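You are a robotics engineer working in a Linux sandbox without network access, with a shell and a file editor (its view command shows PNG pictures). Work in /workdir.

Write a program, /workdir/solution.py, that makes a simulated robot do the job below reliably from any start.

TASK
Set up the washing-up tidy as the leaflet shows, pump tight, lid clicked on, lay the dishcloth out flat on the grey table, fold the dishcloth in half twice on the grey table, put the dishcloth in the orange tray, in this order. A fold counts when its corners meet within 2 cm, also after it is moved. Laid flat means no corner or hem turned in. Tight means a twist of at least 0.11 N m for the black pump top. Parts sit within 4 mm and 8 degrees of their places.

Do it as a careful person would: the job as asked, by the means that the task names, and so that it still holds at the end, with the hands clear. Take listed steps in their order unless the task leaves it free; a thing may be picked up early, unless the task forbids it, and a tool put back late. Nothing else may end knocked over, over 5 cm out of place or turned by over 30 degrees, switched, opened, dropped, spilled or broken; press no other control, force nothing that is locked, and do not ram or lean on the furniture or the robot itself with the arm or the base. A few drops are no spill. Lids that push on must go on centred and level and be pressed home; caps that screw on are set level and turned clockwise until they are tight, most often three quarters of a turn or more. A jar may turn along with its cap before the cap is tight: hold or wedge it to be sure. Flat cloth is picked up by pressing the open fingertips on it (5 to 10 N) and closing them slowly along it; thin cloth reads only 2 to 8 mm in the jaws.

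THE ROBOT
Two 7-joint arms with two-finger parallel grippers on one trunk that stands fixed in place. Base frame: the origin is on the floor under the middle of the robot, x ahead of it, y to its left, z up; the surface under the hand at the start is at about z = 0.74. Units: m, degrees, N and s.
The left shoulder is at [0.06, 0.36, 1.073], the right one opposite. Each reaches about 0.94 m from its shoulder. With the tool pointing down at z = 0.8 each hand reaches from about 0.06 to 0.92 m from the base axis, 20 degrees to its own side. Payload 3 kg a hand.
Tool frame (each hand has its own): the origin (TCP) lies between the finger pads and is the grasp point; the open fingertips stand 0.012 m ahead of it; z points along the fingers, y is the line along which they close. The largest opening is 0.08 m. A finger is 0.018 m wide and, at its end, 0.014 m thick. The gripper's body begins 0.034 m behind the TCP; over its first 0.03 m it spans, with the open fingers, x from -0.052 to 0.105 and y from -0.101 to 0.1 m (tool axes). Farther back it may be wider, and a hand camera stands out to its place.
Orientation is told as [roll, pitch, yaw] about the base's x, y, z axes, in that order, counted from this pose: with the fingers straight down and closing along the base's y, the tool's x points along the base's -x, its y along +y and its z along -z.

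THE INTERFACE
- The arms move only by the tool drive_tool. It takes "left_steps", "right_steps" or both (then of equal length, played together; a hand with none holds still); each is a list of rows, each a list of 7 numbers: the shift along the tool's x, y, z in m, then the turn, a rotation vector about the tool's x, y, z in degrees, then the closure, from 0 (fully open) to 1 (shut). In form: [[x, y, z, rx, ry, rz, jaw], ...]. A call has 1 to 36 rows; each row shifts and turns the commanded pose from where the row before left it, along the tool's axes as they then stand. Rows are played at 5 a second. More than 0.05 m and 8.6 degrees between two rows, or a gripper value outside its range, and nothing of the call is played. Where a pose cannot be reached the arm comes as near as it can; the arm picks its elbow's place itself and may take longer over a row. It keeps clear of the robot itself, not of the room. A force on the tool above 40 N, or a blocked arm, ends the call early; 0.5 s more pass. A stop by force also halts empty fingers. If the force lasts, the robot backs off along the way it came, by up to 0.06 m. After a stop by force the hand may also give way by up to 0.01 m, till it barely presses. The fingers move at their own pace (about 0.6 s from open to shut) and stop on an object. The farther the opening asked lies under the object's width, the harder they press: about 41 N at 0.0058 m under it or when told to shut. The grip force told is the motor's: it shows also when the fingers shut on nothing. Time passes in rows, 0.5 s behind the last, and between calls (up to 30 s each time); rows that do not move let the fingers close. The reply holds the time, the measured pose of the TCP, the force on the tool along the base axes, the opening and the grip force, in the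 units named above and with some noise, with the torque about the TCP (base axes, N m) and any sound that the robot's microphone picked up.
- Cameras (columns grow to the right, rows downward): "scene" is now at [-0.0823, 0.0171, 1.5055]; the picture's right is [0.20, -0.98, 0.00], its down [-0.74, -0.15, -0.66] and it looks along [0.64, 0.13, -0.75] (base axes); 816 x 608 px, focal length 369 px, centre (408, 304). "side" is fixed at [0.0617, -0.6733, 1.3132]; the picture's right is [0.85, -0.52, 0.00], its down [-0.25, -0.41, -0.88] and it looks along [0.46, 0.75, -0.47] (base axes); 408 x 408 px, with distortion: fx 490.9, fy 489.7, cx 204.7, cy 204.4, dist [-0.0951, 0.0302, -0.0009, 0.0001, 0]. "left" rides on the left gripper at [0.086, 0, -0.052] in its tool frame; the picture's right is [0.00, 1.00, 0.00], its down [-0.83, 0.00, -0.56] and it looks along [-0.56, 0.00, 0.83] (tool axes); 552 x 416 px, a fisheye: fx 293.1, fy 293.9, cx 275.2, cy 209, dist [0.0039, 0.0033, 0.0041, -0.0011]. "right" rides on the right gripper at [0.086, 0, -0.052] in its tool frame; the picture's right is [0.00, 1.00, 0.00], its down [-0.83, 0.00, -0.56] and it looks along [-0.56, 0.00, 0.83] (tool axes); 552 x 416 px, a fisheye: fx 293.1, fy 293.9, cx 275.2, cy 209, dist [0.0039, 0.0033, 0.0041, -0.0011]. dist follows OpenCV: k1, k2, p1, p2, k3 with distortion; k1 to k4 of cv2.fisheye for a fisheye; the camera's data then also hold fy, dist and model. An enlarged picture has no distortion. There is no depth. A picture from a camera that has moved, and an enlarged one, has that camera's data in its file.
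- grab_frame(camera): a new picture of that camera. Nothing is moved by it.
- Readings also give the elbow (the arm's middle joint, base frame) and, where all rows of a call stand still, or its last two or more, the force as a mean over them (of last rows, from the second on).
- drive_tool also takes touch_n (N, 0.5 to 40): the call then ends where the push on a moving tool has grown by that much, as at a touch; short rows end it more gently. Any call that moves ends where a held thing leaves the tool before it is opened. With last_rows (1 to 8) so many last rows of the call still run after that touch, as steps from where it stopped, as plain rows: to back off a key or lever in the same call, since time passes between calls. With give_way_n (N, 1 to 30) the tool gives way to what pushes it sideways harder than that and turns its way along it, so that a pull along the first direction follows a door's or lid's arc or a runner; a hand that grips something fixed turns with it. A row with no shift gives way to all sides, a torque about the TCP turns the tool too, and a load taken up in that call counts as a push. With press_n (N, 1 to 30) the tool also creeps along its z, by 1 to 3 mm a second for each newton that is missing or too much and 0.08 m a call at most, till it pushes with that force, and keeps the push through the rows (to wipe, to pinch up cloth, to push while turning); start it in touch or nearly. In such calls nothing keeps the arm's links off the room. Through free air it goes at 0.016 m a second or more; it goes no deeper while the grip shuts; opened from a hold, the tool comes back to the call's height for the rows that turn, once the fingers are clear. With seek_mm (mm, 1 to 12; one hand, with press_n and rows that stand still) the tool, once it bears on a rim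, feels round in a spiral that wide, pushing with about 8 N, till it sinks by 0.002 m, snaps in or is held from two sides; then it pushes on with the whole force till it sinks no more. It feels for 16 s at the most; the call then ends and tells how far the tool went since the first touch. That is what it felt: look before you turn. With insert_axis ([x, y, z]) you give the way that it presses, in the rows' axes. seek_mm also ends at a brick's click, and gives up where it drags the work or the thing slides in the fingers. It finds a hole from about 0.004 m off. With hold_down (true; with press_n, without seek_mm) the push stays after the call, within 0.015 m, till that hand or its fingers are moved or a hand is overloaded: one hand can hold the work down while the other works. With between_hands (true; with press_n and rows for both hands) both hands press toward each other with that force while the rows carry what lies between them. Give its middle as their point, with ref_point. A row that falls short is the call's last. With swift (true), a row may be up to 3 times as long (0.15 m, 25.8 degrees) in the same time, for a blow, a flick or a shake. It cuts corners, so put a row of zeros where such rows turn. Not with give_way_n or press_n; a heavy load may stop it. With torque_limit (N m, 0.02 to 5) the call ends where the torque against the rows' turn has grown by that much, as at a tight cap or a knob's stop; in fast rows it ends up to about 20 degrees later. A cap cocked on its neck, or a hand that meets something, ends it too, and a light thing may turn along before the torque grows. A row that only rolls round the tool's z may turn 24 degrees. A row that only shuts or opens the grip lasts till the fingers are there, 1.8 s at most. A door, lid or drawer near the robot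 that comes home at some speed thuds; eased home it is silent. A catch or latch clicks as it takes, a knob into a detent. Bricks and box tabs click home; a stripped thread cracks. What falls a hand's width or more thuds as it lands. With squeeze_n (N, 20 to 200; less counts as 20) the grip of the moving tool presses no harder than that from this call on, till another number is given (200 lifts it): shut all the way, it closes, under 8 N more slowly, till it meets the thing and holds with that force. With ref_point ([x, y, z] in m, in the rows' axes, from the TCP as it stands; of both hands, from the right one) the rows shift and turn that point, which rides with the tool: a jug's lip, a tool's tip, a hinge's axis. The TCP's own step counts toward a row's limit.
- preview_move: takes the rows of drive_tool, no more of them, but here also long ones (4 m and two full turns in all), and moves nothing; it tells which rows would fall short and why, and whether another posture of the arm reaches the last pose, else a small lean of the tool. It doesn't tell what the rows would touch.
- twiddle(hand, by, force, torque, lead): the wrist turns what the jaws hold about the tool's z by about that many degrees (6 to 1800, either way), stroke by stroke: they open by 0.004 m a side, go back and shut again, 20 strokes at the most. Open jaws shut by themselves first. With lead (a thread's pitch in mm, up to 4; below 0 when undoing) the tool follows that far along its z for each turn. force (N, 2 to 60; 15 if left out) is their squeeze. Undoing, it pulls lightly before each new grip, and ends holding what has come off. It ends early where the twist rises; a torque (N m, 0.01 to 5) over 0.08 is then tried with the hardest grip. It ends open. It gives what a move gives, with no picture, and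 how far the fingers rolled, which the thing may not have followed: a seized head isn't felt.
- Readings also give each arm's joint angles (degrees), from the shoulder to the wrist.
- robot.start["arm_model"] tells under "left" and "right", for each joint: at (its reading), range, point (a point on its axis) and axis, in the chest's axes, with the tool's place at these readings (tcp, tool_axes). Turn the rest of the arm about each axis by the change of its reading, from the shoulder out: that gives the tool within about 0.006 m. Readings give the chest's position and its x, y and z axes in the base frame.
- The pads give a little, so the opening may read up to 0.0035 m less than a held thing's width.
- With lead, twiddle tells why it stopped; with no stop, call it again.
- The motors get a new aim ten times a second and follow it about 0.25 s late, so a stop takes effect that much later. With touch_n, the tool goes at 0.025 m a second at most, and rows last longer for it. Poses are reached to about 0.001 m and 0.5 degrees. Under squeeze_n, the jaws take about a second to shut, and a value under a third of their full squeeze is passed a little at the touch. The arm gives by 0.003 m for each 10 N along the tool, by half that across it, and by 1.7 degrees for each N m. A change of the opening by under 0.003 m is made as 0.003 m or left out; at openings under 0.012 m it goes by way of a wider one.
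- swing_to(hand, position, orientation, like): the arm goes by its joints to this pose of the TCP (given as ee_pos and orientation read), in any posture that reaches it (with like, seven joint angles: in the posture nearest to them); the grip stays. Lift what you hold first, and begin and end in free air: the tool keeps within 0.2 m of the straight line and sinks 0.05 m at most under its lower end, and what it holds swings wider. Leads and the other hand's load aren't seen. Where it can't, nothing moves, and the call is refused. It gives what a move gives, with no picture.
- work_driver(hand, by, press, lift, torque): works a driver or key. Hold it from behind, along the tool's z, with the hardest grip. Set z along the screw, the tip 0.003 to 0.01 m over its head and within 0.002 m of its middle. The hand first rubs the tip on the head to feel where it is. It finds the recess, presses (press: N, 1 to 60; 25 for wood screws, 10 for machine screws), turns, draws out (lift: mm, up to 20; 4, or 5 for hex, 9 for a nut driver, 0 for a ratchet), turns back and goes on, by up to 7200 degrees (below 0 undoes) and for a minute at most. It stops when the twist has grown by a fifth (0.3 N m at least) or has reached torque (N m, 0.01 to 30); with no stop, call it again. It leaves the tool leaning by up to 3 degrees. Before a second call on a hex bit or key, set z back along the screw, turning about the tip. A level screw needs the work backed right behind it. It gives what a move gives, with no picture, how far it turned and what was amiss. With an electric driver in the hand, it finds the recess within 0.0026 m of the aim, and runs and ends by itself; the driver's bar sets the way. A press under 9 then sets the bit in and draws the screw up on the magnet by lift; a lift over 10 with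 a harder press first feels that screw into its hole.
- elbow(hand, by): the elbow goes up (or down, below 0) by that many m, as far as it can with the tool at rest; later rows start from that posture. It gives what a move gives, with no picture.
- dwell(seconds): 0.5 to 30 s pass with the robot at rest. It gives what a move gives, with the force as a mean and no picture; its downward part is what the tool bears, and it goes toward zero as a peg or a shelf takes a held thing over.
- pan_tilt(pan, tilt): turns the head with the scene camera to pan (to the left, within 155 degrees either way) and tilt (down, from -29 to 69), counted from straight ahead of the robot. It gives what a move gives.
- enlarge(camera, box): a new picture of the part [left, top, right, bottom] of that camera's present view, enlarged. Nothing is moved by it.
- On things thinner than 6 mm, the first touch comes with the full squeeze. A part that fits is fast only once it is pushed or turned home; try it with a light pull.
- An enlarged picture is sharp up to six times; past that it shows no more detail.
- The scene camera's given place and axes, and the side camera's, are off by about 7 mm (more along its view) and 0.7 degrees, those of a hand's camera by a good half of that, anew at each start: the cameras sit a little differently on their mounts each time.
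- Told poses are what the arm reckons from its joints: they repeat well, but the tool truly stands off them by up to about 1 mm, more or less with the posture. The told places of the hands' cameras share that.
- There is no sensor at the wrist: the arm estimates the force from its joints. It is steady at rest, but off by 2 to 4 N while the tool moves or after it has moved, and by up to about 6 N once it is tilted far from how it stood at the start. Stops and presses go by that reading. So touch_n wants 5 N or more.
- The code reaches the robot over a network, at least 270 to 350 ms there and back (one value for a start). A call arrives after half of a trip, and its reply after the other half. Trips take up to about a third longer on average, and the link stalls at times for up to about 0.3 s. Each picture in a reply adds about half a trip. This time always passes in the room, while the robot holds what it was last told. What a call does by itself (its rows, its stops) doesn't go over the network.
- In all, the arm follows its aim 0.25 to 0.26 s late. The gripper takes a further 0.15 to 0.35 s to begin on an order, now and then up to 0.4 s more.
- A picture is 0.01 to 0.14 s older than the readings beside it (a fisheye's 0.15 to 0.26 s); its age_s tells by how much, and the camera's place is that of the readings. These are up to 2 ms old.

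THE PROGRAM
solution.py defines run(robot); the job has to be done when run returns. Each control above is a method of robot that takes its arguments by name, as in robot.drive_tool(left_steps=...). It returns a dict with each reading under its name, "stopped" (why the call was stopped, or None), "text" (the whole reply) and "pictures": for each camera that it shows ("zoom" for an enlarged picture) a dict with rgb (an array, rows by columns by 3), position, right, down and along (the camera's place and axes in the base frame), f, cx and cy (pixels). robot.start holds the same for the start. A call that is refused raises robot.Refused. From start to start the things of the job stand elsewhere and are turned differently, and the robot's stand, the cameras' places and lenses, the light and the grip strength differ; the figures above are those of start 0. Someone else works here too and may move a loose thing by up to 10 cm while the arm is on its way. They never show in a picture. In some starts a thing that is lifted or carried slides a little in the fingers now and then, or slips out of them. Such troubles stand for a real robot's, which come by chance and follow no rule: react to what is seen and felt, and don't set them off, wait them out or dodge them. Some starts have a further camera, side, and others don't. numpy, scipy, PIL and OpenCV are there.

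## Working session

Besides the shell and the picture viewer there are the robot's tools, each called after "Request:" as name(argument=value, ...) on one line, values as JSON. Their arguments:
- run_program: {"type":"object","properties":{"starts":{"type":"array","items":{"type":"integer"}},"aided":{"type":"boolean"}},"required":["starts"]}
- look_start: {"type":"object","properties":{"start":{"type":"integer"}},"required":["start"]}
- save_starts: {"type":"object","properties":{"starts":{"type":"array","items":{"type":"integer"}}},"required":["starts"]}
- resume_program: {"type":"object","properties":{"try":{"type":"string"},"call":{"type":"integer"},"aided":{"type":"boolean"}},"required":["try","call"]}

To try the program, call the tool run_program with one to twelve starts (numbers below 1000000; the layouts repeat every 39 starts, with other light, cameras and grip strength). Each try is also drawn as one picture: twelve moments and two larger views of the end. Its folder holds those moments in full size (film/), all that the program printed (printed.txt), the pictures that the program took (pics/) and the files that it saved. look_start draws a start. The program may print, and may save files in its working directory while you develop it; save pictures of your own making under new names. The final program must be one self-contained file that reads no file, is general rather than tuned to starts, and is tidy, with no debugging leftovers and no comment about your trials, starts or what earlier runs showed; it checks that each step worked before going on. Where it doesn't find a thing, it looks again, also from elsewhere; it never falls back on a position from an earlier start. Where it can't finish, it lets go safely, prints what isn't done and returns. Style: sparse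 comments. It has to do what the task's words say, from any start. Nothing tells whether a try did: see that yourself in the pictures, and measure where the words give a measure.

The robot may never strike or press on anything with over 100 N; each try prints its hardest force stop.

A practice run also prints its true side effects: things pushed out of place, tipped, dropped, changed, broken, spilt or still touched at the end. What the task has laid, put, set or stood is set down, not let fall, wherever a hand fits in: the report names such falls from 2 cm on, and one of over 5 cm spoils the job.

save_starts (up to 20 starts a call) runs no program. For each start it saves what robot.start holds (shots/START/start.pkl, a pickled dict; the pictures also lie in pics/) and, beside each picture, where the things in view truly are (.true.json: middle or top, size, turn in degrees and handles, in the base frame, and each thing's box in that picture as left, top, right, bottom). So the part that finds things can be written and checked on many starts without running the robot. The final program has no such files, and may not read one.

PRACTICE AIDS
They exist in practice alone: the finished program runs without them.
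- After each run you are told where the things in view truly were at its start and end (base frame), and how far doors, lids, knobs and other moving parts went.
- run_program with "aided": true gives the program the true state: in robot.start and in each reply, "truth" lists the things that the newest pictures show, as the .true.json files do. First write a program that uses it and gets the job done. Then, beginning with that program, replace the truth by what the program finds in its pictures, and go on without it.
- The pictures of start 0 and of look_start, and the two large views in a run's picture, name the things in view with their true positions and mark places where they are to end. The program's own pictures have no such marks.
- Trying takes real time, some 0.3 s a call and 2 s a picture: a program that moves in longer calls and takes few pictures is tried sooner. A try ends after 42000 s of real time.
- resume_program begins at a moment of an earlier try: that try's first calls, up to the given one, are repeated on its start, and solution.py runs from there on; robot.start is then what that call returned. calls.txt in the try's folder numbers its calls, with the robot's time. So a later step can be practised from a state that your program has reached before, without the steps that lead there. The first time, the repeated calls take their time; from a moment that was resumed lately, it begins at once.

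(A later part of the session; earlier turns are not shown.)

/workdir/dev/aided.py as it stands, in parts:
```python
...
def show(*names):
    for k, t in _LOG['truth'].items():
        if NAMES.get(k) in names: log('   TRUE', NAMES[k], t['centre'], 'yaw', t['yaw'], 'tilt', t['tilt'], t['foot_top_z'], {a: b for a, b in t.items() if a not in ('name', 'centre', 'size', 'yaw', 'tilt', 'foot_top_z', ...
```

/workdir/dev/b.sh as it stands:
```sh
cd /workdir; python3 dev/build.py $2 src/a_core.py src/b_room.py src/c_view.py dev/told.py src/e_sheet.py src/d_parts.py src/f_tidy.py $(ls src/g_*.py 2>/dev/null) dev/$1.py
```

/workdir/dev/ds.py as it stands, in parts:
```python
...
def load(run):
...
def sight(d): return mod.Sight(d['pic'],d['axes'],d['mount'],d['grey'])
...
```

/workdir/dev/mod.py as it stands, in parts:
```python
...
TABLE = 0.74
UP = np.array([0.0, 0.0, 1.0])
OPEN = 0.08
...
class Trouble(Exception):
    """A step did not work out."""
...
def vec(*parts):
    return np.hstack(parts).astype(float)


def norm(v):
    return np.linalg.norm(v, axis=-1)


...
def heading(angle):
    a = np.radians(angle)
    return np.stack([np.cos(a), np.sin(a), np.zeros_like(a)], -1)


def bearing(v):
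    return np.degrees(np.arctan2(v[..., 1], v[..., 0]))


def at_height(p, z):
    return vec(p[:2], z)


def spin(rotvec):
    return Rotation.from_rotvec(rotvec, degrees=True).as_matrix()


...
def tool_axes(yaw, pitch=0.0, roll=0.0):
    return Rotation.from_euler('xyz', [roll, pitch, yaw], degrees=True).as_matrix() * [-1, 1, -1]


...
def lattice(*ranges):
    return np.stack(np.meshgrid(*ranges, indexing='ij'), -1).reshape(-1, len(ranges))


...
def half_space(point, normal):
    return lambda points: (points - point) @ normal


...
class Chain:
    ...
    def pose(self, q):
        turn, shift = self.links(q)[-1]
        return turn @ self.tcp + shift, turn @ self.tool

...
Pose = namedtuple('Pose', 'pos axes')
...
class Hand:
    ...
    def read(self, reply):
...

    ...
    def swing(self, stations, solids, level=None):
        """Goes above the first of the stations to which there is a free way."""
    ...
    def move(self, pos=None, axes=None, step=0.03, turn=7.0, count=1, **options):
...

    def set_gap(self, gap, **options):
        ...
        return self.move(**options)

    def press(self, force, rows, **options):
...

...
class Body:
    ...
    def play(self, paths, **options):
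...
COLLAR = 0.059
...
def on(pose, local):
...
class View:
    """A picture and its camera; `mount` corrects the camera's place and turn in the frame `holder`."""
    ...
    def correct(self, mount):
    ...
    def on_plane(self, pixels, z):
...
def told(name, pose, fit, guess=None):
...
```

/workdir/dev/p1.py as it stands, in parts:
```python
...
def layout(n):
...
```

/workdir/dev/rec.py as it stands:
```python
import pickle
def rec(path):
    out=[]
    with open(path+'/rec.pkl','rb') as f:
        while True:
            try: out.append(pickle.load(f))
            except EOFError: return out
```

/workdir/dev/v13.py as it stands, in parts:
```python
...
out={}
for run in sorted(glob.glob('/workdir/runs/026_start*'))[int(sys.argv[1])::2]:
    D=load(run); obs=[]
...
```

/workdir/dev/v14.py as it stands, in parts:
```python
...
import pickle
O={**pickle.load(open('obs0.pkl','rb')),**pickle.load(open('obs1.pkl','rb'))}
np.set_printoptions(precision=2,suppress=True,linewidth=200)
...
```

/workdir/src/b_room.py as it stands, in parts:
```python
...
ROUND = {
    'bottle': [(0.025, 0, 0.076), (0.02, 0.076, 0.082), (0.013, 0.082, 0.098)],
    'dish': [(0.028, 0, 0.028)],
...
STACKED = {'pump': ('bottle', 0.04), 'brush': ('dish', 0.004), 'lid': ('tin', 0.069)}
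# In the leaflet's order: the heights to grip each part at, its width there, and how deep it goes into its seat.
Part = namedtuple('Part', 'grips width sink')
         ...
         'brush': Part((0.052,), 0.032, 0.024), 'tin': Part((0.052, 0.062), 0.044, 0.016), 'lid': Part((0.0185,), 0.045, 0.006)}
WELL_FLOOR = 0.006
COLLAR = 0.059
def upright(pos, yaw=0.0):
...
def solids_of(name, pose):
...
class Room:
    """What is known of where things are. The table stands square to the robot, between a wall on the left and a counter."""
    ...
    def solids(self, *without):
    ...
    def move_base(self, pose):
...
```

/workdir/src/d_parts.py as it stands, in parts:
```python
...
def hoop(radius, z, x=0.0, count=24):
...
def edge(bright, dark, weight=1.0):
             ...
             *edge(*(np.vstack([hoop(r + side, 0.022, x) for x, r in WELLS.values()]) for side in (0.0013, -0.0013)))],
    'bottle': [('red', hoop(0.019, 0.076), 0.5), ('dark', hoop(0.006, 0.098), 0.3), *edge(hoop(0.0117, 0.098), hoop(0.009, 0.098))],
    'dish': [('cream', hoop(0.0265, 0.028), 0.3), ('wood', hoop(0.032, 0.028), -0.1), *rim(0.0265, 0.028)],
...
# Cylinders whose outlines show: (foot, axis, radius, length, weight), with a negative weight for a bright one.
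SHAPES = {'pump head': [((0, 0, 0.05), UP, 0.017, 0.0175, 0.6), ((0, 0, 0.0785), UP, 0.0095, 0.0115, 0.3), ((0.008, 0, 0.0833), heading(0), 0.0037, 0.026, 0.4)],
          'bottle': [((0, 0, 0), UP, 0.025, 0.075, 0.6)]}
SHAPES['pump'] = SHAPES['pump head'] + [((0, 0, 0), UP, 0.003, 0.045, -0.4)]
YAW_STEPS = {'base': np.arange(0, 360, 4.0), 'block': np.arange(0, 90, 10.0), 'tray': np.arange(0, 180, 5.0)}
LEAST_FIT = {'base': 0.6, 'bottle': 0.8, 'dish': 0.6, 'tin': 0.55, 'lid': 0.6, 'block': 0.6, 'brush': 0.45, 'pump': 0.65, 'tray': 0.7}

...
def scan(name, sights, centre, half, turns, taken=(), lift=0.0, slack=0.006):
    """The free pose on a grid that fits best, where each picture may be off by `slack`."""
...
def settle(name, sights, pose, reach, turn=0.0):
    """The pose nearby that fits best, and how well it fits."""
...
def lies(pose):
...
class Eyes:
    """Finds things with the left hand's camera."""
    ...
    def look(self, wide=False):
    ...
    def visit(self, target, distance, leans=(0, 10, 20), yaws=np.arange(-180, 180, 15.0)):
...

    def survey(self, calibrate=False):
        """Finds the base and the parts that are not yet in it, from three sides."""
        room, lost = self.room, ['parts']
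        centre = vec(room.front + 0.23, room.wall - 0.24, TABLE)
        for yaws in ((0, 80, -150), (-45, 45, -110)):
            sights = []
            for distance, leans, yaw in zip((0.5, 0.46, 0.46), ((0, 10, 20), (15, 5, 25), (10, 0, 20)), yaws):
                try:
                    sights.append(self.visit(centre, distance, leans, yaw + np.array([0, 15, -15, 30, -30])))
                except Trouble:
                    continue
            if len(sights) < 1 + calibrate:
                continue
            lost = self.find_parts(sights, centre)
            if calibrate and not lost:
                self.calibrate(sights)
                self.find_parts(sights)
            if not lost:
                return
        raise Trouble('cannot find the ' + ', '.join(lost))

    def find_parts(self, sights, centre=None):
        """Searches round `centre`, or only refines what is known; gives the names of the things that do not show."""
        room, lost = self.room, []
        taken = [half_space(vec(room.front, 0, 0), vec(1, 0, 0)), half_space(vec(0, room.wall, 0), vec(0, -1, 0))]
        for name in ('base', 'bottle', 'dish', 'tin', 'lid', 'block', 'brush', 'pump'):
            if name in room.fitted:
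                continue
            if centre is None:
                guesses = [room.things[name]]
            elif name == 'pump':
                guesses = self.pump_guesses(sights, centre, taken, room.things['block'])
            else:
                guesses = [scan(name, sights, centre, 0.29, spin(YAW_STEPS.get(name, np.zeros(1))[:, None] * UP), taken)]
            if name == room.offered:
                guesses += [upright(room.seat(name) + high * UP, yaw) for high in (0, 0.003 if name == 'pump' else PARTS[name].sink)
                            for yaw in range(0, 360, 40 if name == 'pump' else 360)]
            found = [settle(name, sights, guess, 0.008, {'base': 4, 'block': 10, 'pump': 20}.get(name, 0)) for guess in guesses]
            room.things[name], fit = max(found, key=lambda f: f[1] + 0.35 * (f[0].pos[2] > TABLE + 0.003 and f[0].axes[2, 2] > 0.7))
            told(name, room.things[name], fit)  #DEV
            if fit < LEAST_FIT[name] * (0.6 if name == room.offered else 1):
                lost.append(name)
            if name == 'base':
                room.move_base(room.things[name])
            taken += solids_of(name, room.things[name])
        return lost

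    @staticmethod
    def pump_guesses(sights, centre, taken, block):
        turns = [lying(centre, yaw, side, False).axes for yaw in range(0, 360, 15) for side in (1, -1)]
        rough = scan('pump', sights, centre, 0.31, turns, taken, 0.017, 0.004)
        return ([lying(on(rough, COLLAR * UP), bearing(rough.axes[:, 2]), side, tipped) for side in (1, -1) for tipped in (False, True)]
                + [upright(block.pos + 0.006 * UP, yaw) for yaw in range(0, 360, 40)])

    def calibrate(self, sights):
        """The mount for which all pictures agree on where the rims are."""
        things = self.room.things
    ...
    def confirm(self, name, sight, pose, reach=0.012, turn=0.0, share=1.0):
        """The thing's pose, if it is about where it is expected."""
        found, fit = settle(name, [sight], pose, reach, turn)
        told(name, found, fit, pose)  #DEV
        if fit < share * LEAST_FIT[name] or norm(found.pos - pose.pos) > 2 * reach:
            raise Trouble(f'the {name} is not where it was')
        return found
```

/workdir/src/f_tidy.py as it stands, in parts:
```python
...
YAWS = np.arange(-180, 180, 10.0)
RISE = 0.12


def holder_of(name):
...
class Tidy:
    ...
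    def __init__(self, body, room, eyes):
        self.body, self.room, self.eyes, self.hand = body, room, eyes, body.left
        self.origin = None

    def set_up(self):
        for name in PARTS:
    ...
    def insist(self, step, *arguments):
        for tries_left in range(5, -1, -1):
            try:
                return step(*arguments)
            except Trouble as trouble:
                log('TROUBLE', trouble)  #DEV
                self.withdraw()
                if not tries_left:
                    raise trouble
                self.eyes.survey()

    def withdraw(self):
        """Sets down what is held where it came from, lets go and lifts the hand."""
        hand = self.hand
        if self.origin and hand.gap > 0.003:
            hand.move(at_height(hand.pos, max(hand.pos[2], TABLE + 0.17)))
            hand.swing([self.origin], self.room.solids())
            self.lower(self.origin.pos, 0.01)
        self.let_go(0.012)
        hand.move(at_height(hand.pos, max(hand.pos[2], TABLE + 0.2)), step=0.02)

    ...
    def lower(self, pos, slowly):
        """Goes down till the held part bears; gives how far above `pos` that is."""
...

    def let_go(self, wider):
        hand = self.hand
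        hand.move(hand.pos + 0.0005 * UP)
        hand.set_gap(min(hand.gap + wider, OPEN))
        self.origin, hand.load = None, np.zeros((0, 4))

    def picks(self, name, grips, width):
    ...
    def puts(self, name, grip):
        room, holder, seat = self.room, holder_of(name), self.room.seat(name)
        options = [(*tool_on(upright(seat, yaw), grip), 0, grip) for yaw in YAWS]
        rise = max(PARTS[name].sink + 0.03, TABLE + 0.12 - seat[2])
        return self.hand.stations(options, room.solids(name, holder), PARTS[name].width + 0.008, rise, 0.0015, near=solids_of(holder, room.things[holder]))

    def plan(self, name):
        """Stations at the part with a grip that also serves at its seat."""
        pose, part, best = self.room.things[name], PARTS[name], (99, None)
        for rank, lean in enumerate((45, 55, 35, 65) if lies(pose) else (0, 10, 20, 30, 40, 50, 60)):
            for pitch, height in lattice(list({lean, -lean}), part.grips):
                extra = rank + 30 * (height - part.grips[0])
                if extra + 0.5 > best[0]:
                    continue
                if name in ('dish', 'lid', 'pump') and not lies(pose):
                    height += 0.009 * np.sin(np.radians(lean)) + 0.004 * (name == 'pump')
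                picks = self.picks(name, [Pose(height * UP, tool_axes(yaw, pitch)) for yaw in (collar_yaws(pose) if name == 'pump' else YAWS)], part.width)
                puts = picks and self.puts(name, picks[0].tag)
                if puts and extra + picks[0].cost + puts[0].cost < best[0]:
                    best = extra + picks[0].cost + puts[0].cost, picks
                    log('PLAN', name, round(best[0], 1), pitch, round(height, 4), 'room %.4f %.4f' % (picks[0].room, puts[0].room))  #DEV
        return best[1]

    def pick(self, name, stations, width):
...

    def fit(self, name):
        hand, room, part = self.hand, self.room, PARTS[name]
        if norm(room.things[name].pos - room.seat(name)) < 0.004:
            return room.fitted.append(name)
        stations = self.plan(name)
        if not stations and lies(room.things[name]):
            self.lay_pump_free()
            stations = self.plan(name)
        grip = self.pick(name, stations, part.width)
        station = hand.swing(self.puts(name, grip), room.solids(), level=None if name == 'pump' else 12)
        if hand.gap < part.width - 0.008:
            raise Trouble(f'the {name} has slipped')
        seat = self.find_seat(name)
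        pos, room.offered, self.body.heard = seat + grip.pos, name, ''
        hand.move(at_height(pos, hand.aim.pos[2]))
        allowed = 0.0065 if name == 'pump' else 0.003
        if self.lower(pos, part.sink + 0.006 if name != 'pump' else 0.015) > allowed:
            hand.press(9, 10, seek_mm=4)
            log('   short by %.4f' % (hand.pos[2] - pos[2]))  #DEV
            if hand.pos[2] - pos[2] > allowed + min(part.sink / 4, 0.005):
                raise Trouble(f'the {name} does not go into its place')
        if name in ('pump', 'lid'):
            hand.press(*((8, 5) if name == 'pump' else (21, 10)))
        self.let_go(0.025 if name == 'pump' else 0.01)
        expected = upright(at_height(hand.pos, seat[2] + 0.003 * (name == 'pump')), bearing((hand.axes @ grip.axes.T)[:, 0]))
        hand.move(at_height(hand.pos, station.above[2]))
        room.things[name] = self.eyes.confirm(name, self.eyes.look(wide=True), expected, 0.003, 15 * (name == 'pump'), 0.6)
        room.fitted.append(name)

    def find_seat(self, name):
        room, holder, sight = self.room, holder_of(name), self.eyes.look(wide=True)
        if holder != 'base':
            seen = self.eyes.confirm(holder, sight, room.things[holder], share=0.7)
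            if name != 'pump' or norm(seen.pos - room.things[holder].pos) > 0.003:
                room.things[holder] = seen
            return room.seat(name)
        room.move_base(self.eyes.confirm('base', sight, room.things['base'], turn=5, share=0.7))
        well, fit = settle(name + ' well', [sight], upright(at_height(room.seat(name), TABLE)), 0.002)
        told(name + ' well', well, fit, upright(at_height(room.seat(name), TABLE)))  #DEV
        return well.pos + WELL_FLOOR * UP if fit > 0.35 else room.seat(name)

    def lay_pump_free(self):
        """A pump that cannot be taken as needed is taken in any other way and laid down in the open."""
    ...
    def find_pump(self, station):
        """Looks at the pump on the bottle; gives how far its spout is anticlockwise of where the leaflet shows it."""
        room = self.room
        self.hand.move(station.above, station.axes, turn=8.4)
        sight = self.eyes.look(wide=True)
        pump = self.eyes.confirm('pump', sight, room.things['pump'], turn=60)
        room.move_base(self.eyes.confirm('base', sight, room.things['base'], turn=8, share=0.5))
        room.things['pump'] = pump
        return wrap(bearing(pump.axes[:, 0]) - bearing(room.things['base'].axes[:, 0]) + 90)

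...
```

```bash
cd /workdir/dev; cat > v15.py <<'E'
from ds import *
import pickle
O={**pickle.load(open('obs0.pkl','rb')),**pickle.load(open('obs1.pkl','rb'))}
np.set_printoptions(precision=2,suppress=True,linewidth=200)
for s,(m0,obs) in sorted(O.items()):
    V=[View(o['pic'],o['axes']) for o in obs]; F=[v.focal.copy() for v in V]
    def err(m):
        r=[]
        for v,o,f in zip(V,obs,F):
            v.correct(m[:6]); v.focal=f*(1+m[6]); z=o['true'][2]+m[9]+.001*(o['name']=='bottle')
            r.append((v.on_plane(o['px'],z)-o['true']-vec(m[7:9],0))@tool_axes(bearing(-o['axes'][:,0])))
        return np.array(r)[:,:2]
    line=s
    for free in ([0,0,0,0],[1,0,0,0],[0,1,1,0],[0,0,0,1],[1,1,1,1]):
        u=vec(np.repeat([.004,.4],3),np.array([.01,.003,.003,.003])*(np.array(free)+1e-4))
        m=least_squares(lambda m:vec(err(m).ravel()/.0005,m/u),vec(m0,0,0,0,0),x_scale=u,loss='soft_l1').x
        e=err(m)*1000; line+=' | %.2f %s'%(np.sqrt(np.median(e**2)),(m[6:]*[100,1000,1000,1000])[np.array(free)>0])
    print(line)
E
python3 v15.py
```

```text
39 | 0.50 [] | 0.49 [-0.02] | 0.27 [ 0.02 -0.95] | 0.51 [-1.79] | 0.24 [-0.16  0.01 -0.94 -0.81]
40 | 0.32 [] | 0.32 [-0.22] | 0.20 [-0.36 -0.5 ] | 0.31 [-1.05] | 0.20 [ 0.09 -0.36 -0.46 -0.66]
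42 | 0.34 [] | 0.35 [-0.02] | 0.26 [0.49 0.08] | 0.35 [-0.99] | 0.26 [ 0.15  0.48  0.09 -0.71]
43 | 0.31 [] | 0.31 [-0.24] | 0.20 [-0.11 -0.37] | 0.29 [-0.83] | 0.21 [-0.03 -0.11 -0.4   0.62]
45 | 0.28 [] | 0.26 [0.57] | 0.20 [0.31 0.05] | 0.26 [-1.08] | 0.19 [ 0.47  0.3   0.16 -1.43]
47 | 0.84 [] | 0.85 [-1.35] | 0.25 [-1.33 -1.59] | 0.90 [-2.26] | 0.25 [-0.35 -1.34 -1.5  -0.86]
48 | 0.65 [] | 0.63 [0.4] | 0.23 [0.61 1.13] | 0.63 [0.91] | 0.22 [ 0.01  0.63  1.19 -0.92]
49 | 0.87 [] | 0.85 [0.74] | 0.33 [2.15 0.89] | 0.84 [2.08] | 0.34 [-0.12  2.16  0.89  0.  ]
50 | 0.88 [] | 0.85 [-0.58] | 0.37 [1.21 0.89] | 0.86 [-2.25] | 0.36 [-0.02  1.2   0.96 -2.05]
51 | 0.78 [] | 0.76 [-1.14] | 0.38 [-1.7  -0.32] | 0.75 [0.58] | 0.36 [-0.66 -1.67 -0.3  -0.03]
52 | 0.90 [] | 0.86 [-0.45] | 0.30 [ 2.   -0.14] | 0.88 [-3.6] | 0.28 [-0.17  1.96 -0.05 -1.81]
55 | 0.33 [] | 0.31 [0.72] | 0.27 [-0.41 -0.31] | 0.31 [-1.81] | 0.23 [ 0.43 -0.4  -0.22 -1.21]
```

```bash
cd /workdir/dev; cat > v16.py <<'E'
from ds import *
import pickle
O={**pickle.load(open('obs0.pkl','rb')),**pickle.load(open('obs1.pkl','rb'))}
np.set_printoptions(precision=1,suppress=True,linewidth=200)
K=np.repeat([1000,1],3); dm=[]; res={}
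for s,(m0,obs) in sorted(O.items()):
    V=[View(o['pic'],o['axes']) for o in obs]
    def err(m,b=.001):
        r=[]
        for v,o in zip(V,obs):
            v.correct(m[:6]); z=o['true'][2]+b*(o['name']=='bottle')
            r.append((v.on_plane(o['px'],z)-o['true']-vec(m[6:8],0))@tool_axes(bearing(-o['axes'][:,0])))
        return np.array(r)[:,:2]
    u=vec(np.repeat([.004,.4],3),.003,.003)
    m=least_squares(lambda m:vec(err(m).ravel()/.0003,m/u),vec(m0,0,0),x_scale=u,loss='soft_l1').x
    dm.append((m0-m[:6])*K)
    e=err(vec(m0,m[6:]))*1000; e1=err(m)*1000
    for o,x in zip(obs,e1): res.setdefault((o['name'],o['wide']),[]).append(x)
    near=[(o['name'][:2]+o['name'][-1],x.round(1).tolist()) for o,x in zip(obs,e) if o['wide'] and norm((o['pos']-o['true'])[:2])<.02]
    print(s,np.round((m0-m[:6])*K,2).tolist(),near[:4])
np.set_printoptions(precision=2)
print(np.mean(dm,0),np.std(dm,0))
for k,v in sorted(res.items()): print(k,len(v),np.median(v,0),np.std(v,0))
E
python3 v16.py
```

```text
39 [0.11, 1.43, -0.11, 0.1, 0.0, 0.23] [('boe', [-0.1, 0.3]), ('boe', [-0.9, 1.2])]
40 [0.8, 0.5, 0.62, -0.06, -0.09, 0.32] [('boe', [0.3, -0.2]), ('boe', [0.4, 0.1]), ('boe', [1.2, 1.2]), ('bol', [1.0, 0.0])]
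42 [-0.94, 0.39, 0.05, -0.17, 0.11, 0.54] [('boe', [-0.9, -0.0]), ('boe', [-1.3, 0.5]), ('boe', [-0.5, 1.5]), ('bol', [-0.9, 0.0])]
43 [1.08, 0.94, 0.06, 0.05, -0.11, 0.18] [('boe', [0.3, 0.4]), ('boe', [0.3, 0.4])]
45 [-1.25, -1.24, -1.63, -0.1, 0.19, -0.14] [('boe', [-2.9, -0.9]), ('boe', [-2.2, -1.2])]
47 [2.07, -1.28, 0.74, 0.09, -0.24, -0.62] [('boe', [-0.5, 0.6]), ('boe', [1.3, 0.2]), ('boe', [-0.5, 0.9]), ('boe', [3.0, -1.9])]
48 [0.12, 0.06, 0.19, 0.09, -0.03, -0.21] [('boe', [0.2, -0.3]), ('boe', [-0.0, 0.9])]
49 [-0.28, -0.43, -0.34, -0.2, 0.04, 0.27] [('boe', [-1.4, -0.8]), ('boe', [-1.3, -0.8]), ('boe', [-1.2, 0.3])]
50 [0.26, 1.14, -0.72, 0.22, -0.02, -0.08] [('boe', [0.6, 0.2]), ('boe', [-0.0, 1.1]), ('boe', [0.3, 2.1])]
51 [0.76, -0.85, 0.24, -0.1, -0.1, -0.01] [('boe', [0.6, 0.7]), ('boe', [-0.7, -0.1]), ('boe', [2.2, -2.0]), ('bol', [2.2, -1.2])]
52 [0.06, -0.43, 0.34, 0.01, -0.04, -0.11] [('boe', [-1.2, 0.2]), ('boe', [-1.2, 1.5]), ('boe', [0.1, 1.1]), ('bol', [1.6, -0.7])]
55 [0.32, 0.05, 0.09, -0.1, -0.04, 0.32] [('boe', [-0.2, -0.2]), ('boe', [0.7, -0.4])]
[ 0.26  0.02 -0.04 -0.02 -0.03  0.06] [0.85 0.86 0.61 0.12 0.1  0.3 ]
('bottle', False) 157 [-0.31  0.02] [0.47 0.46]
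('bottle', True) 35 [-0.3   0.15] [0.96 0.75]
('bottle well', False) 133 [ 0.04 -0.02] [0.41 0.44]
('bottle well', True) 31 [ 0.21 -0.22] [0.84 0.6 ]
('dish', False) 262 [-0.   -0.02] [0.43 0.44]
('dish', True) 35 [-0.14 -0.16] [0.7  0.57]
('dish well', False) 246 [ 0.05 -0.01] [0.32 0.39]
('dish well', True) 58 [ 0.12 -0.01] [0.54 0.53]
('lid', False) 255 [0.07 0.04] [0.42 0.47]
('lid', True) 13 [-0.77  0.23] [0.98 0.83]
('tin', False) 261 [ 0.06 -0.11] [0.46 0.38]
('tin', True) 30 [0.24 0.14] [1.17 0.86]
('tin well', False) 261 [-0.01  0.03] [0.39 0.51]
('tin well', True) 54 [0.07 0.05] [0.77 0.57]
```

```bash
cd /workdir; python3 - <<'E'
import re
p='src/d_parts.py'; s=open(p).read()
s=s.replace("('dark', hoop(0.006, 0.098), 0.3), *edge(hoop(0.0117, 0.098), hoop(0.009, 0.098))]","('dark', hoop(0.006, 0.0993), 0.3), *edge(hoop(0.0117, 0.0993), hoop(0.009, 0.0993))]")
s=s.replace("""SHAPES = {'pump head': [((0, 0, 0.05), UP, 0.017, 0.0175, 0.6), ((0, 0, 0.0785), UP, 0.0095, 0.0115, 0.3), ((0.008, 0, 0.0833), heading(0), 0.0037, 0.026, 0.4)],
          'bottle': [((0, 0, 0), UP, 0.025, 0.075, 0.6)]}""","""SHAPES = {'pump head': [((0, 0, 0.05), UP, 0.017, 0.0175, 0.6), ((0, 0, 0.0785), UP, 0.0095, 0.0115, 0.3), ((0.008, 0, 0.0833), heading(0), 0.0037, 0.026, 0.4)]}""")
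open(p,'w').write(s)
p='src/b_room.py'; s=open(p).read()
s=s.replace("(0.013, 0.082, 0.098)","(0.013, 0.082, 0.0993)")
open(p,'w').write(s)
E
sh dev/b.sh r_asm mod; cd dev; (python3 v13.py 0 & python3 v13.py 1; wait); cat > v17.py <<'E'
from ds import *
import pickle
mod.told=lambda *a:None; mod.log=lambda *a:None
O={**pickle.load(open('obs0.pkl','rb')),**pickle.load(open('obs1.pkl','rb'))}
np.set_printoptions(precision=1,suppress=True,linewidth=200)
K=np.repeat([1000,1],3); dm=[]; res={}
for s,(m0,obs) in sorted(O.items()):
    V=[View(o['pic'],o['axes']) for o in obs]
    def err(m):
        r=[]
        for v,o in zip(V,obs):
            v.correct(m[:6])
            r.append((v.on_plane(o['px'],o['true'][2])-o['true']-vec(m[6:8],0))@tool_axes(bearing(-o['axes'][:,0])))
        return np.array(r)[:,:2]
    u=vec(np.repeat([.004,.4],3),.003,.003)
    m=least_squares(lambda m:vec(err(m).ravel()/.0003,m/u),vec(m0,0,0),x_scale=u,loss='soft_l1').x
    for o,x in zip(obs,err(m)*1000): res.setdefault((o['name'],o['wide']),[]).append(x)
    D=load('/workdir/runs/026_start'+s); k=next(i for i,d in enumerate(D) if d['wide']); T=D[k]['T']
    room=Room(); room.things={n:upright(at_height(np.array(T[n]['centre']),TABLE),T[n]['yaw']) for n in('base','bottle','dish','tin','lid')}
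    class B: left=None
    e=Eyes(B,room); S=[sight(d) for d in D[k-4:k-1]]; row=[]
    hov=[i for i,o in enumerate(obs) if o['wide'] and norm((o['pos']-o['true'])[:2])<.08]
    for extra in ([],[k+1],[k],[k,k+1]):
        e.calibrate(S+[sight(D[j]) for j in extra]); d=(err(vec(e.mount,m[6:]))-err(m))[hov].mean(0)*1000; row.append(d)
    dm.append(row); print(s,np.round(row,1).tolist())
np.set_printoptions(precision=2)
print(np.sqrt(np.mean(np.square(dm),0)))
for k,v in sorted(res.items()):
    if 'bottle' in k[0]: print(k,len(v),np.median(v,0),np.std(v,0))
E
python3 v17.py
```

```text
39 [[-0.4, 0.5], [-0.6, 0.2], [-0.7, -0.0], [-0.7, -0.1]]
40 [[0.7, 0.1], [-0.1, 0.1], [-0.1, 0.2], [-0.0, -0.1]]
42 [[-0.2, 0.4], [0.1, -0.4], [-0.6, -0.4], [-0.3, -0.3]]
43 [[0.7, 0.8], [-0.0, 0.8], [-0.1, 0.6], [-0.1, 0.5]]
45 [[-1.7, -0.9], [-1.0, 0.1], [-1.7, -1.2], [-1.4, -0.3]]
47 [[1.3, -0.5], [1.2, -0.7], [1.0, -1.1], [1.3, -0.8]]
48 [[0.5, -0.1], [0.5, 0.5], [0.1, 0.1], [0.0, 0.4]]
49 [[-0.1, -0.1], [-0.6, 0.4], [-0.3, -0.5], [-0.1, -0.0]]
50 [[0.2, 0.6], [-0.8, 0.2], [-0.9, 0.0], [-0.7, -0.1]]
51 [[-0.2, -0.6], [-0.6, -0.2], [0.1, -0.9], [0.0, -0.7]]
52 [[-0.3, -0.3], [-0.4, -0.5], [-0.4, -0.6], [-0.2, -0.9]]
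55 [[0.3, -0.2], [-0.5, -0.6], [-0.7, -0.0], [-0.7, -0.4]]
[[0.72 0.51]
 [0.65 0.44]
 [0.74 0.63]
 [0.66 0.48]]
('bottle', False) 156 [-0.25  0.04] [0.42 0.44]
('bottle', True) 35 [0.06 0.38] [2.14 0.9 ]
('bottle well', False) 133 [ 0.03 -0.02] [0.41 0.44]
('bottle well', True) 31 [ 0.16 -0.24] [0.83 0.59]
```

```bash
cd /workdir/dev; cat > v18.py <<'E'
from ds import *
import pickle
O={**pickle.load(open('obs0.pkl','rb')),**pickle.load(open('obs1.pkl','rb'))}
np.set_printoptions(precision=1,suppress=True,linewidth=200)
for s,(m0,obs) in sorted(O.items()):
    V=[View(o['pic'],o['axes']) for o in obs]
    def err(m):
        r=[]
        for v,o in zip(V,obs):
            v.correct(m[:6])
            r.append((v.on_plane(o['px'],o['true'][2])-o['true']-vec(m[6:8],0))@tool_axes(bearing(-o['axes'][:,0])))
        return np.array(r)[:,:2]
    u=vec(np.repeat([.004,.4],3),.003,.003)
    m=least_squares(lambda m:vec(err(m).ravel()/.0003,m/u),vec(m0,0,0),x_scale=u,loss='soft_l1').x
    print(s,[(o['n'],x.round(1).tolist(),round(o['fit'],1),round(float(np.degrees(np.arccos(-o['axes'][2,2]))))) for o,x in zip(obs,err(m)*1000) if o['wide'] and o['name']=='bottle'])
E
python3 v18.py | sed 's/np.float64//g'
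```

```text
39 [(15, [0.4, -0.3], np.float32(1.7), 0), (28, [-1.1, 0.0], np.float32(1.7), 0)]
40 [(21, [-0.5, -0.2], np.float32(1.7), 0), (34, [-0.3, 0.3], np.float32(1.7), 0), (44, [0.5, 1.2], np.float32(1.5), 45)]
42 [(21, [0.1, -0.1], np.float32(1.7), 0), (34, [-0.6, 0.6], np.float32(1.6), 0), (38, [2.2, -0.2], np.float32(1.5), 15), (65, [1.1, 1.2], np.float32(1.7), 45)]
43 [(15, [0.3, -0.0], np.float32(1.7), 0), (28, [-0.1, 0.4], np.float32(1.7), 0)]
45 [(21, [1.6, 1.6], np.float32(1.3), 30), (35, [-0.1, -0.3], np.float32(1.7), 31)]
47 [(21, [-2.4, 2.0], np.float32(1.7), 0), (48, [-0.2, 1.0], np.float32(1.8), 0), (62, [-1.8, 1.5], np.float32(1.7), 0), (73, [0.4, -1.2], np.float32(1.3), 55)]
48 [(15, [0.5, 0.6], np.float32(1.4), 20), (28, [-0.1, 0.5], np.float32(1.7), 20)]
49 [(21, [-0.7, 0.4], np.float32(1.6), 0), (34, [-0.8, -0.3], np.float32(1.6), 0), (38, [0.1, -1.1], np.float32(1.0), 0), (44, [-0.3, 1.5], np.float32(1.4), 0)]
50 [(21, [1.1, -0.2], np.float32(1.7), 0), (34, [0.3, 0.6], np.float32(1.7), 0), (45, [0.2, 2.3], np.float32(1.4), 55)]
51 [(21, [-0.0, 1.4], np.float32(1.5), 10), (34, [-1.0, 0.4], np.float32(1.7), 10), (81, [1.5, -1.3], np.float32(1.6), 45)]
52 [(15, [-1.5, 0.3], np.float32(1.6), 0), (28, [-1.2, 1.7], np.float32(1.7), 0), (73, [0.2, 2.0], np.float32(1.6), 45)]
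55 [(21, [0.2, 0.1], np.float32(1.7), 0), (34, [0.4, 0.1], np.float32(1.8), 0), (38, [11.5, 0.8], np.float32(1.0), 15)]
```

```bash
cd /workdir/dev; cat p1.py | head -24; cat > q.py <<'E'
import json,glob,numpy as np
for n in range(20):
    T={}
    for f in glob.glob('/workdir/shots/%d/pics/*.true.json'%n):
        j=json.load(open(f)); j=j if isinstance(j,list) else j.get('things',j)
        for t in j: T[t['name']]=t
    tb=[t for k,t in T.items() if 'table' in k]
    if n==0: print(list(T))
    c=np.array(tb[0]['centre'][:2])+[-.3525,.459]
    print(n,{k.split()[-1]+k[0]:tuple((np.array(T[k]['centre'][:2])-c).round(2).tolist()) for k in T if any(w in k for w in('pump top','bottle','lid','tin','brush','dish ')) or k=='brush dish'})
E
python3 q.py
```

```text
"""Planning of all assembly steps on the saved layouts."""
import sys,time; sys.path.insert(0,'/workdir/dev')
from fake import *
from told import NAMES
def layout(n):
    T=truth(n); room=Room(); t=T['grey table']['top']; room.front=t[0]-0.357; room.wall=t[1]+0.459
    for k,t in T.items():
        name=NAMES.get(k)
        if k=='dishcloth': room.cloth=balls([vec(np.array(t['centre'][:2])+d,TABLE+.008) for d in lattice(*[np.arange(-.05,.051,.025)]*2)],.02)
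        if name in(None,'leaflet'): continue
        c=np.array(t['centre'])
        if name!='pump': room.things[name]=upright(at_height(c,TABLE),t['yaw'])
        elif t['tilt']<20: room.things[name]=upright(c-.0085*heading(t['yaw']-90)-.045*UP,t['yaw']-90)
        else:
            y=t['yaw']-90+62.6*(t['tilt']>100); room.things[name]=lying(c+.014*heading(y)-.007*heading(y+90),y,1,t['tilt']>100)
    return room
if __name__=='__main__':
  for n in map(int,sys.argv[1:]):
    print('=====',n); f=Fake(n); body=Body(f); room=layout(n); job=Tidy(body,room,None); t0=time.time()
    mod.trace=lambda *a:None
    body.right.park(room.solids()); body.left.park(room.solids())
    for name in list(PARTS)[:int(os.environ.get('N',6))]:
        try:
            h=body.left; st=job.plan(name)
['tidy base', 'brown soap bottle', 'brush dish', 'steel tin', 'round pot brush', 'black pump top', 'wooden tin lid', 'dishcloth', 'grey table', 'tray', 'pump block', 'orange tray']Traceback (most recent call last):
  File "/workdir/dev/q.py", line 9, in <module>
    c=np.array(tb[0]['centre'][:2])+[-.3525,.459]
               ~~~~~^^^^^^^^^^
KeyError: 'centre'
```

```bash
cd /workdir/dev; cat > q.py <<'E'
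from p1 import *
for n in range(20):
    r=layout(n); c=vec(r.front,r.wall)
    print(n,' '.join('%s(%.2f,%.2f)'%(k[:3],*((on(p,COLLAR*UP) if k=='pump' else p.pos)[:2]-c)) for k,p in r.things.items() if k!='tray'))
E
python3 q.py
```

```text
0 bas(0.35,-0.20) bot(0.14,-0.10) dis(0.09,-0.30) tin(0.22,-0.07) bru(0.09,-0.22) pum(0.20,-0.27) lid(0.25,-0.36) blo(0.20,-0.18)
1 bas(0.35,-0.22) bot(0.22,-0.11) dis(0.07,-0.22) tin(0.29,-0.05) bru(0.04,-0.08) pum(0.19,-0.36) lid(0.08,-0.43) blo(0.22,-0.19)
2 bas(0.37,-0.21) bot(0.15,-0.09) dis(0.08,-0.19) tin(0.27,-0.08) bru(0.09,-0.38) pum(0.18,-0.29) lid(0.05,-0.30) blo(0.24,-0.18)
3 bas(0.31,-0.11) bot(0.11,-0.16) dis(0.07,-0.42) tin(0.32,-0.35) bru(0.13,-0.05) pum(0.31,-0.24) lid(0.16,-0.35) blo(0.22,-0.20)
4 bas(0.37,-0.20) bot(0.22,-0.11) dis(0.07,-0.09) tin(0.19,-0.33) bru(0.14,-0.20) pum(0.05,-0.20) lid(0.11,-0.35) blo(0.23,-0.19)
5 bas(0.36,-0.27) bot(0.30,-0.08) dis(0.05,-0.08) tin(0.07,-0.36) bru(0.09,-0.26) pum(0.18,-0.11) lid(0.23,-0.36) blo(0.21,-0.24)
6 bas(0.37,-0.26) bot(0.38,-0.03) dis(0.27,-0.10) tin(0.11,-0.35) bru(0.27,-0.35) pum(0.09,-0.09) lid(0.26,-0.27) blo(0.19,-0.19)
7 bas(0.36,-0.23) bot(0.24,-0.12) dis(0.13,-0.12) tin(0.08,-0.04) bru(0.09,-0.25) pum(0.20,-0.34) lid(0.05,-0.15) blo(0.17,-0.19)
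8 bas(0.34,-0.24) bot(0.16,-0.28) dis(0.18,-0.08) tin(0.25,-0.26) bru(0.28,-0.04) pum(0.13,-0.43) lid(0.09,-0.09) blo(0.24,-0.17)
9 bas(0.40,-0.19) bot(0.18,-0.04) dis(0.12,-0.14) tin(0.22,-0.34) bru(0.11,-0.07) pum(0.33,-0.07) lid(0.15,-0.23) blo(0.22,-0.15)
10 bas(0.39,-0.19) bot(0.28,-0.14) dis(0.22,-0.35) tin(0.21,-0.25) bru(0.18,-0.14) pum(0.29,-0.26) lid(0.04,-0.33) blo(0.29,-0.26)
11 bas(0.32,-0.18) bot(0.22,-0.16) dis(0.12,-0.19) tin(0.13,-0.06) bru(0.11,-0.27) pum(0.41,-0.20) lid(0.04,-0.35) blo(0.23,-0.28)
12 bas(0.41,-0.23) bot(0.29,-0.35) dis(0.16,-0.11) tin(0.25,-0.27) bru(0.07,-0.21) pum(0.05,-0.09) lid(0.26,-0.13) blo(0.12,-0.31)
13 bas(0.38,-0.21) bot(0.06,-0.19) dis(0.18,-0.07) tin(0.07,-0.10) bru(0.16,-0.28) pum(0.26,-0.26) lid(0.08,-0.46) blo(0.27,-0.18)
14 bas(0.38,-0.26) bot(0.13,-0.24) dis(0.30,-0.08) tin(0.16,-0.07) bru(0.08,-0.33) pum(0.07,-0.16) lid(0.24,-0.35) blo(0.24,-0.27)
15 bas(0.37,-0.13) bot(0.39,-0.34) dis(0.07,-0.10) tin(0.06,-0.31) bru(0.17,-0.22) pum(0.25,-0.18) lid(0.28,-0.32) blo(0.25,-0.18)
16 bas(0.35,-0.25) bot(0.19,-0.10) dis(0.07,-0.33) tin(0.22,-0.28) bru(0.09,-0.14) pum(0.17,-0.22) lid(0.20,-0.36) blo(0.21,-0.19)
17 bas(0.39,-0.15) bot(0.24,-0.09) dis(0.03,-0.27) tin(0.10,-0.45) bru(0.15,-0.19) pum(0.21,-0.35) lid(0.36,-0.33) blo(0.27,-0.19)
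18 bas(0.35,-0.25) bot(0.26,-0.18) dis(0.05,-0.11) tin(0.06,-0.23) bru(0.29,-0.08) pum(0.14,-0.18) lid(0.05,-0.37) blo(0.24,-0.29)
19 bas(0.36,-0.25) bot(0.14,-0.11) dis(0.32,-0.08) tin(0.07,-0.34) bru(0.24,-0.04) pum(0.11,-0.23) lid(0.07,-0.05) blo(0.24,-0.20)
```

```bash
cd /workdir; python3 - <<'E'
p='src/d_parts.py'; s=open(p).read()
a=s.index("    def survey(self, calibrate=False):"); b=s.index("    @staticmethod\n    def pump_guesses")
s=s[:a]+'''    def survey(self, calibrate=False):
        """Finds the base and the parts that are not yet in it, from three sides."""
        room = self.room
        lost = [name for name in ('base', 'bottle', 'dish', 'tin', 'lid', 'block', 'brush', 'pump') if name not in room.fitted]
        for inset, yaws in ((0.25, (0, 80, -150)), (0.4, (-45, 45, -110)), (0.18, (-20, 110, -90))):
            centre, sights = vec(room.front + 0.23, room.wall - inset, TABLE), []
            for distance, leans, yaw in zip((0.5, 0.46, 0.46), ((0, 10, 20), (15, 5, 25), (10, 0, 20)), yaws):
                try:
                    sights.append(self.visit(centre, distance, leans, yaw + np.array([0, 15, -15, 30, -30])))
                except Trouble:
                    continue
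            if len(sights) < 1 + calibrate:
                continue
            wanted, lost = lost, self.find_parts(sights, lost, centre)
            if calibrate:
                self.calibrate(sights)
                self.find_parts(sights, [name for name in wanted if name not in lost])
                calibrate = False
            if not lost:
                return
        raise Trouble('cannot find the ' + ', '.join(lost))

    def find_parts(self, sights, names, centre=None):
        """Searches round `centre`, or only refines what is known; gives the names of the things that do not show."""
        room, lost = self.room, []
        taken = [half_space(vec(room.front, 0, 0), vec(1, 0, 0)), half_space(vec(0, room.wall, 0), vec(0, -1, 0))]
        taken += [solid for name, pose in room.things.items() if name not in names + room.fitted for solid in solids_of(name, pose)]
        for name in names:
            if centre is None:
                guesses = [room.things[name]]
            elif name == 'pump':
                guesses = self.pump_guesses(sights, centre, taken, room.things['block'])
            else:
                guesses = [scan(name, sights, centre, 0.29, spin(YAW_STEPS.get(name, np.zeros(1))[:, None] * UP), taken)]
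            if name == room.offered:
                guesses += [upright(room.seat(name) + high * UP, yaw) for high in (0, PARTS[name].rim)[:1 + (name != 'pump')]
                            for yaw in range(0, 360, 40 if name == 'pump' else 360)]
            found = [settle(name, sights, guess, 0.008, {'base': 4, 'block': 10, 'pump': 20}.get(name, 0)) for guess in guesses]
            fits = [fit / (0.7 if pose.pos[2] > TABLE + 0.003 and not lies(pose) else 1) for pose, fit in found]
            room.things[name] = found[np.argmax(fits)][0]
            told(name, room.things[name], max(fits))  #DEV
            if name == 'base':
                room.move_base(room.things[name])
            if max(fits) < LEAST_FIT[name]:
                lost.append(name)
            else:
                taken += solids_of(name, room.things[name])
        return lost

'''+s[b:]
s=s.replace("'pump': 0.65, 'tray'","'pump': 0.95, 'tray'")
s=s.replace("""        if fit < share * LEAST_FIT[name] or""","""        if fit < share * LEAST_FIT[name] * (0.7 if name == 'pump' and not lies(pose) else 1) or""")
open(p,'w').write(s)

p='src/b_room.py'; s=open(p).read()
a=s.index("# In the leaflet's order"); b=s.index("WELL_FLOOR =")
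s=s[:a]+'''# In the leaflet's order: the heights to grip each part at, its width there, and how much higher it stands on the rim of its seat.
Part = namedtuple('Part', 'grips width rim')
PARTS = {'bottle': Part((0.069, 0.074), 0.05, 0.016), 'pump': Part((0.062,), 0.034, 0.0095), 'dish': Part((0.029,), 0.056, 0.016),
         'brush': Part((0.052,), 0.032, 0.024), 'tin': Part((0.052, 0.062), 0.044, 0.016), 'lid': Part((0.0185,), 0.045, 0.006)}
'''+s[b:]
open(p,'w').write(s)

p='src/f_tidy.py'; s=open(p).read()
s=s.replace('''RISE = 0.12
''','''RISE = 0.12
PROBES = np.array(sorted((0.0013 * (i * heading(0) + j * heading(60)) for i, j in lattice(range(-4, 5), range(-4, 5))), key=lambda p: norm(p * (1, 1.3, 0))))[1:31]
''')
s=s.replace('''        self.origin = None

    def set_up''','''        self.origin, self.failures = None, 0

    def set_up''')
s=s.replace('''        for tries_left in range(5, -1, -1):
            try:''','''        for self.failures in range(6):
            try:''').replace("                if not tries_left:\n","                if self.failures == 5:\n")
s=s.replace('''        self.let_go(0.012)
        hand.move(at_height(hand.pos, max(hand.pos[2], TABLE + 0.2)), step=0.02)''','''        self.let_go()
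        hand.move(at_height(hand.pos, max(hand.pos[2], TABLE + 0.2)), step=0.02)''')
s=s.replace('''    def let_go(self, wider):
        hand = self.hand
        hand.move(hand.pos + 0.0005 * UP)
        hand.set_gap(min(hand.gap + wider, OPEN))
''','''    def feel_in(self, pos, rim):
        """Tries places round `pos`, lifting in between so as to drag nothing, till the part goes into its seat."""
        hand = self.hand
        level = hand.pos[2]
        for offset in PROBES @ spin(bearing(hand.axes[:, 1]) * UP - 90 * UP).T:
            stops = [at_height(hand.aim.pos, level + 0.0025)] + [at_height(pos + offset, level + z) for z in (0.0025, 0.0025, 0, -0.0025, -0.005, -0.007)]
            self.body.play({hand: [(stop, hand.aim.axes, hand.jaw) for stop in stops]}, touch_n=6)
            if hand.pos[2] < level - min(0.4 * rim, 0.004):
                return self.lower(pos + offset, min(hand.pos[2] - pos[2], 0.004))
        return level - pos[2]

    def let_go(self):
        """Opens a little; at the height of the pump, wide enough to clear its spout."""
        hand = self.hand
        hand.move(hand.pos + 0.0005 * UP)
        hand.set_gap(OPEN if hand.pos[2] > TABLE + 0.1 else min(hand.gap + 0.011, OPEN))
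''')
s=s.replace('''        rise = max(PARTS[name].sink + 0.03, TABLE + 0.12 - seat[2])
        return self.hand.stations(options, room.solids(name, holder), PARTS[name].width + 0.008, rise, 0.0015, near=solids_of(holder, room.things[holder]))''','''        gap, rise = (OPEN, 0.09) if name == 'pump' else (PARTS[name].width + 0.008, TABLE + 0.12 - seat[2])
        return self.hand.stations(options, room.solids(name, holder), gap, rise, 0.0015, near=solids_of(holder, room.things[holder]))''')
s=s.replace('''        """Stations at the part with a grip that also serves at its seat."""''','''        """Stations at the part with a grip that also serves at its seat, and how awkward the best is."""''')
s=s.replace('''(picks[0].room, puts[0].room))  #DEV
        return best[1]''','''(picks[0].room, puts[0].room))  #DEV
        return best''')
a=s.index("    def fit(self, name):"); b=s.index("        room.move_base(self.eyes.confirm('base', sight, room.things['base'], turn=5")
s=s[:a]+'''    def fit(self, name):
        hand, room, part = self.hand, self.room, PARTS[name]
        if norm(room.things[name].pos - room.seat(name)) < 0.004:
            return room.fitted.append(name)
        cost, stations = self.plan(name)
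        if lies(room.things[name]) and cost > 8 + 3 * self.failures:
            self.lay_pump_free()
            cost, stations = self.plan(name)
        grip = self.pick(name, stations, part.width)
        station = hand.swing(self.puts(name, grip), room.solids(), level=None if name == 'pump' else 12)
        if hand.gap < part.width - 0.008:
            raise Trouble(f'the {name} has slipped')
        seat = self.find_seat(name)
        pos, room.offered, self.body.heard = seat + grip.pos, name, ''
        hand.move(at_height(pos, hand.aim.pos[2]))
        short = self.lower(pos, part.rim + 0.006)
        if 0.55 * part.rim < short < part.rim + 0.008:
            short = self.feel_in(pos, part.rim)
        if short > 0.55 * part.rim:
            raise Trouble(f'the {name} does not go into its place')
        if name in ('pump', 'lid'):
            hand.press(*((8, 5) if name == 'pump' else (21, 10)))
        self.let_go()
        room.things[name] = upright(at_height(hand.pos, seat[2]), bearing((hand.axes @ grip.axes.T)[:, 0]))
        hand.move(at_height(hand.pos, station.above[2]))
        self.eyes.confirm(name, self.eyes.look(wide=True), room.things[name], 0.004, 15 * (name == 'pump'), 0.6)
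        room.fitted.append(name)

    def find_seat(self, name):
        room, holder, sight = self.room, holder_of(name), self.eyes.look(wide=True)
        if holder != 'base':
            seen = self.eyes.confirm(holder, sight, room.things[holder], share=0.7)
            if name != 'pump' or norm(seen.pos - room.things[holder].pos) > 0.005:
                room.things[holder] = seen
            return room.seat(name)
'''+s[b:]
s=s.replace('''        self.let_go(0.012)
        hand.move(station.above)''','''        self.let_go()
        hand.move(station.above)''')
s=s.replace('''        pump = self.eyes.confirm('pump', sight, room.things['pump'], turn=60)
        room.move_base(self.eyes.confirm('base', sight, room.things['base'], turn=8, share=0.5))
        room.things['pump'] = pump
''','''        pump = self.eyes.confirm('pump', sight, room.things['pump'], 0.005, 60)
        if norm(pump.pos - room.things['pump'].pos) < 0.004:
            pump = Pose(room.things['pump'].pos, pump.axes)
        room.things['base'] = self.eyes.confirm('base', sight, room.things['base'], turn=8, share=0.5)
        room.things.update(pump=pump, bottle=upright(at_height(pump.pos, TABLE + WELL_FLOOR)))
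''')
open(p,'w').write(s)
E
grep -n "sink\|let_go(0" src/*.py dev/p1.py dev/p3.py dev/p4.py; cat dev/p4.py; sh dev/b.sh r_asm mod
```

```text
"""Smoke test of the assembly code with a stand-in robot."""
from p1 import *
n=int(sys.argv[1]); true=layout(n)
class F2(Fake):
    width=0.03
    def reply(s):
        r=Fake.reply(s)
        if s.gap['left']<0.001: r['left_finger_gap']=F2.width-0.001
        r['pictures']={**r['pictures'],'zoom':r['pictures']['left']}; return r
    def drive_tool(s,**kw):
        r=Fake.drive_tool(s,**kw)
        if s.gap['left']<0.001: r['left_finger_gap']=F2.width-0.001
        if 'touch_n' in kw and kw['touch_n']==6: pass
        return r
real_settle=mod.settle
def scan(name,*a,**k): return true.things[name]
def settle(name,sights,pose,reach,turn=0.0):
    real_settle(name,sights,pose,reach,turn)
    return pose,(2.0 if name.endswith('well') or pose.pos[2]<TABLE+.003 or any(p.axes[2,2]<.7 for p in [pose]) or reach!=0.008 else 0.1)
if len(sys.argv)>2: mod.scan=scan; mod.settle=settle
osd=Tidy.screw_down
def sd(self): F2.width=0.034; return osd(self)
Tidy.screw_down=sd
op=Tidy.pick
def pick(self,name,st,width): F2.width=width; return op(self,name,st,width)
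Tidy.pick=pick
mod.trace=lambda *a:None
t0=time.time(); mod.run(F2(n)); print(time.time()-t0)
```

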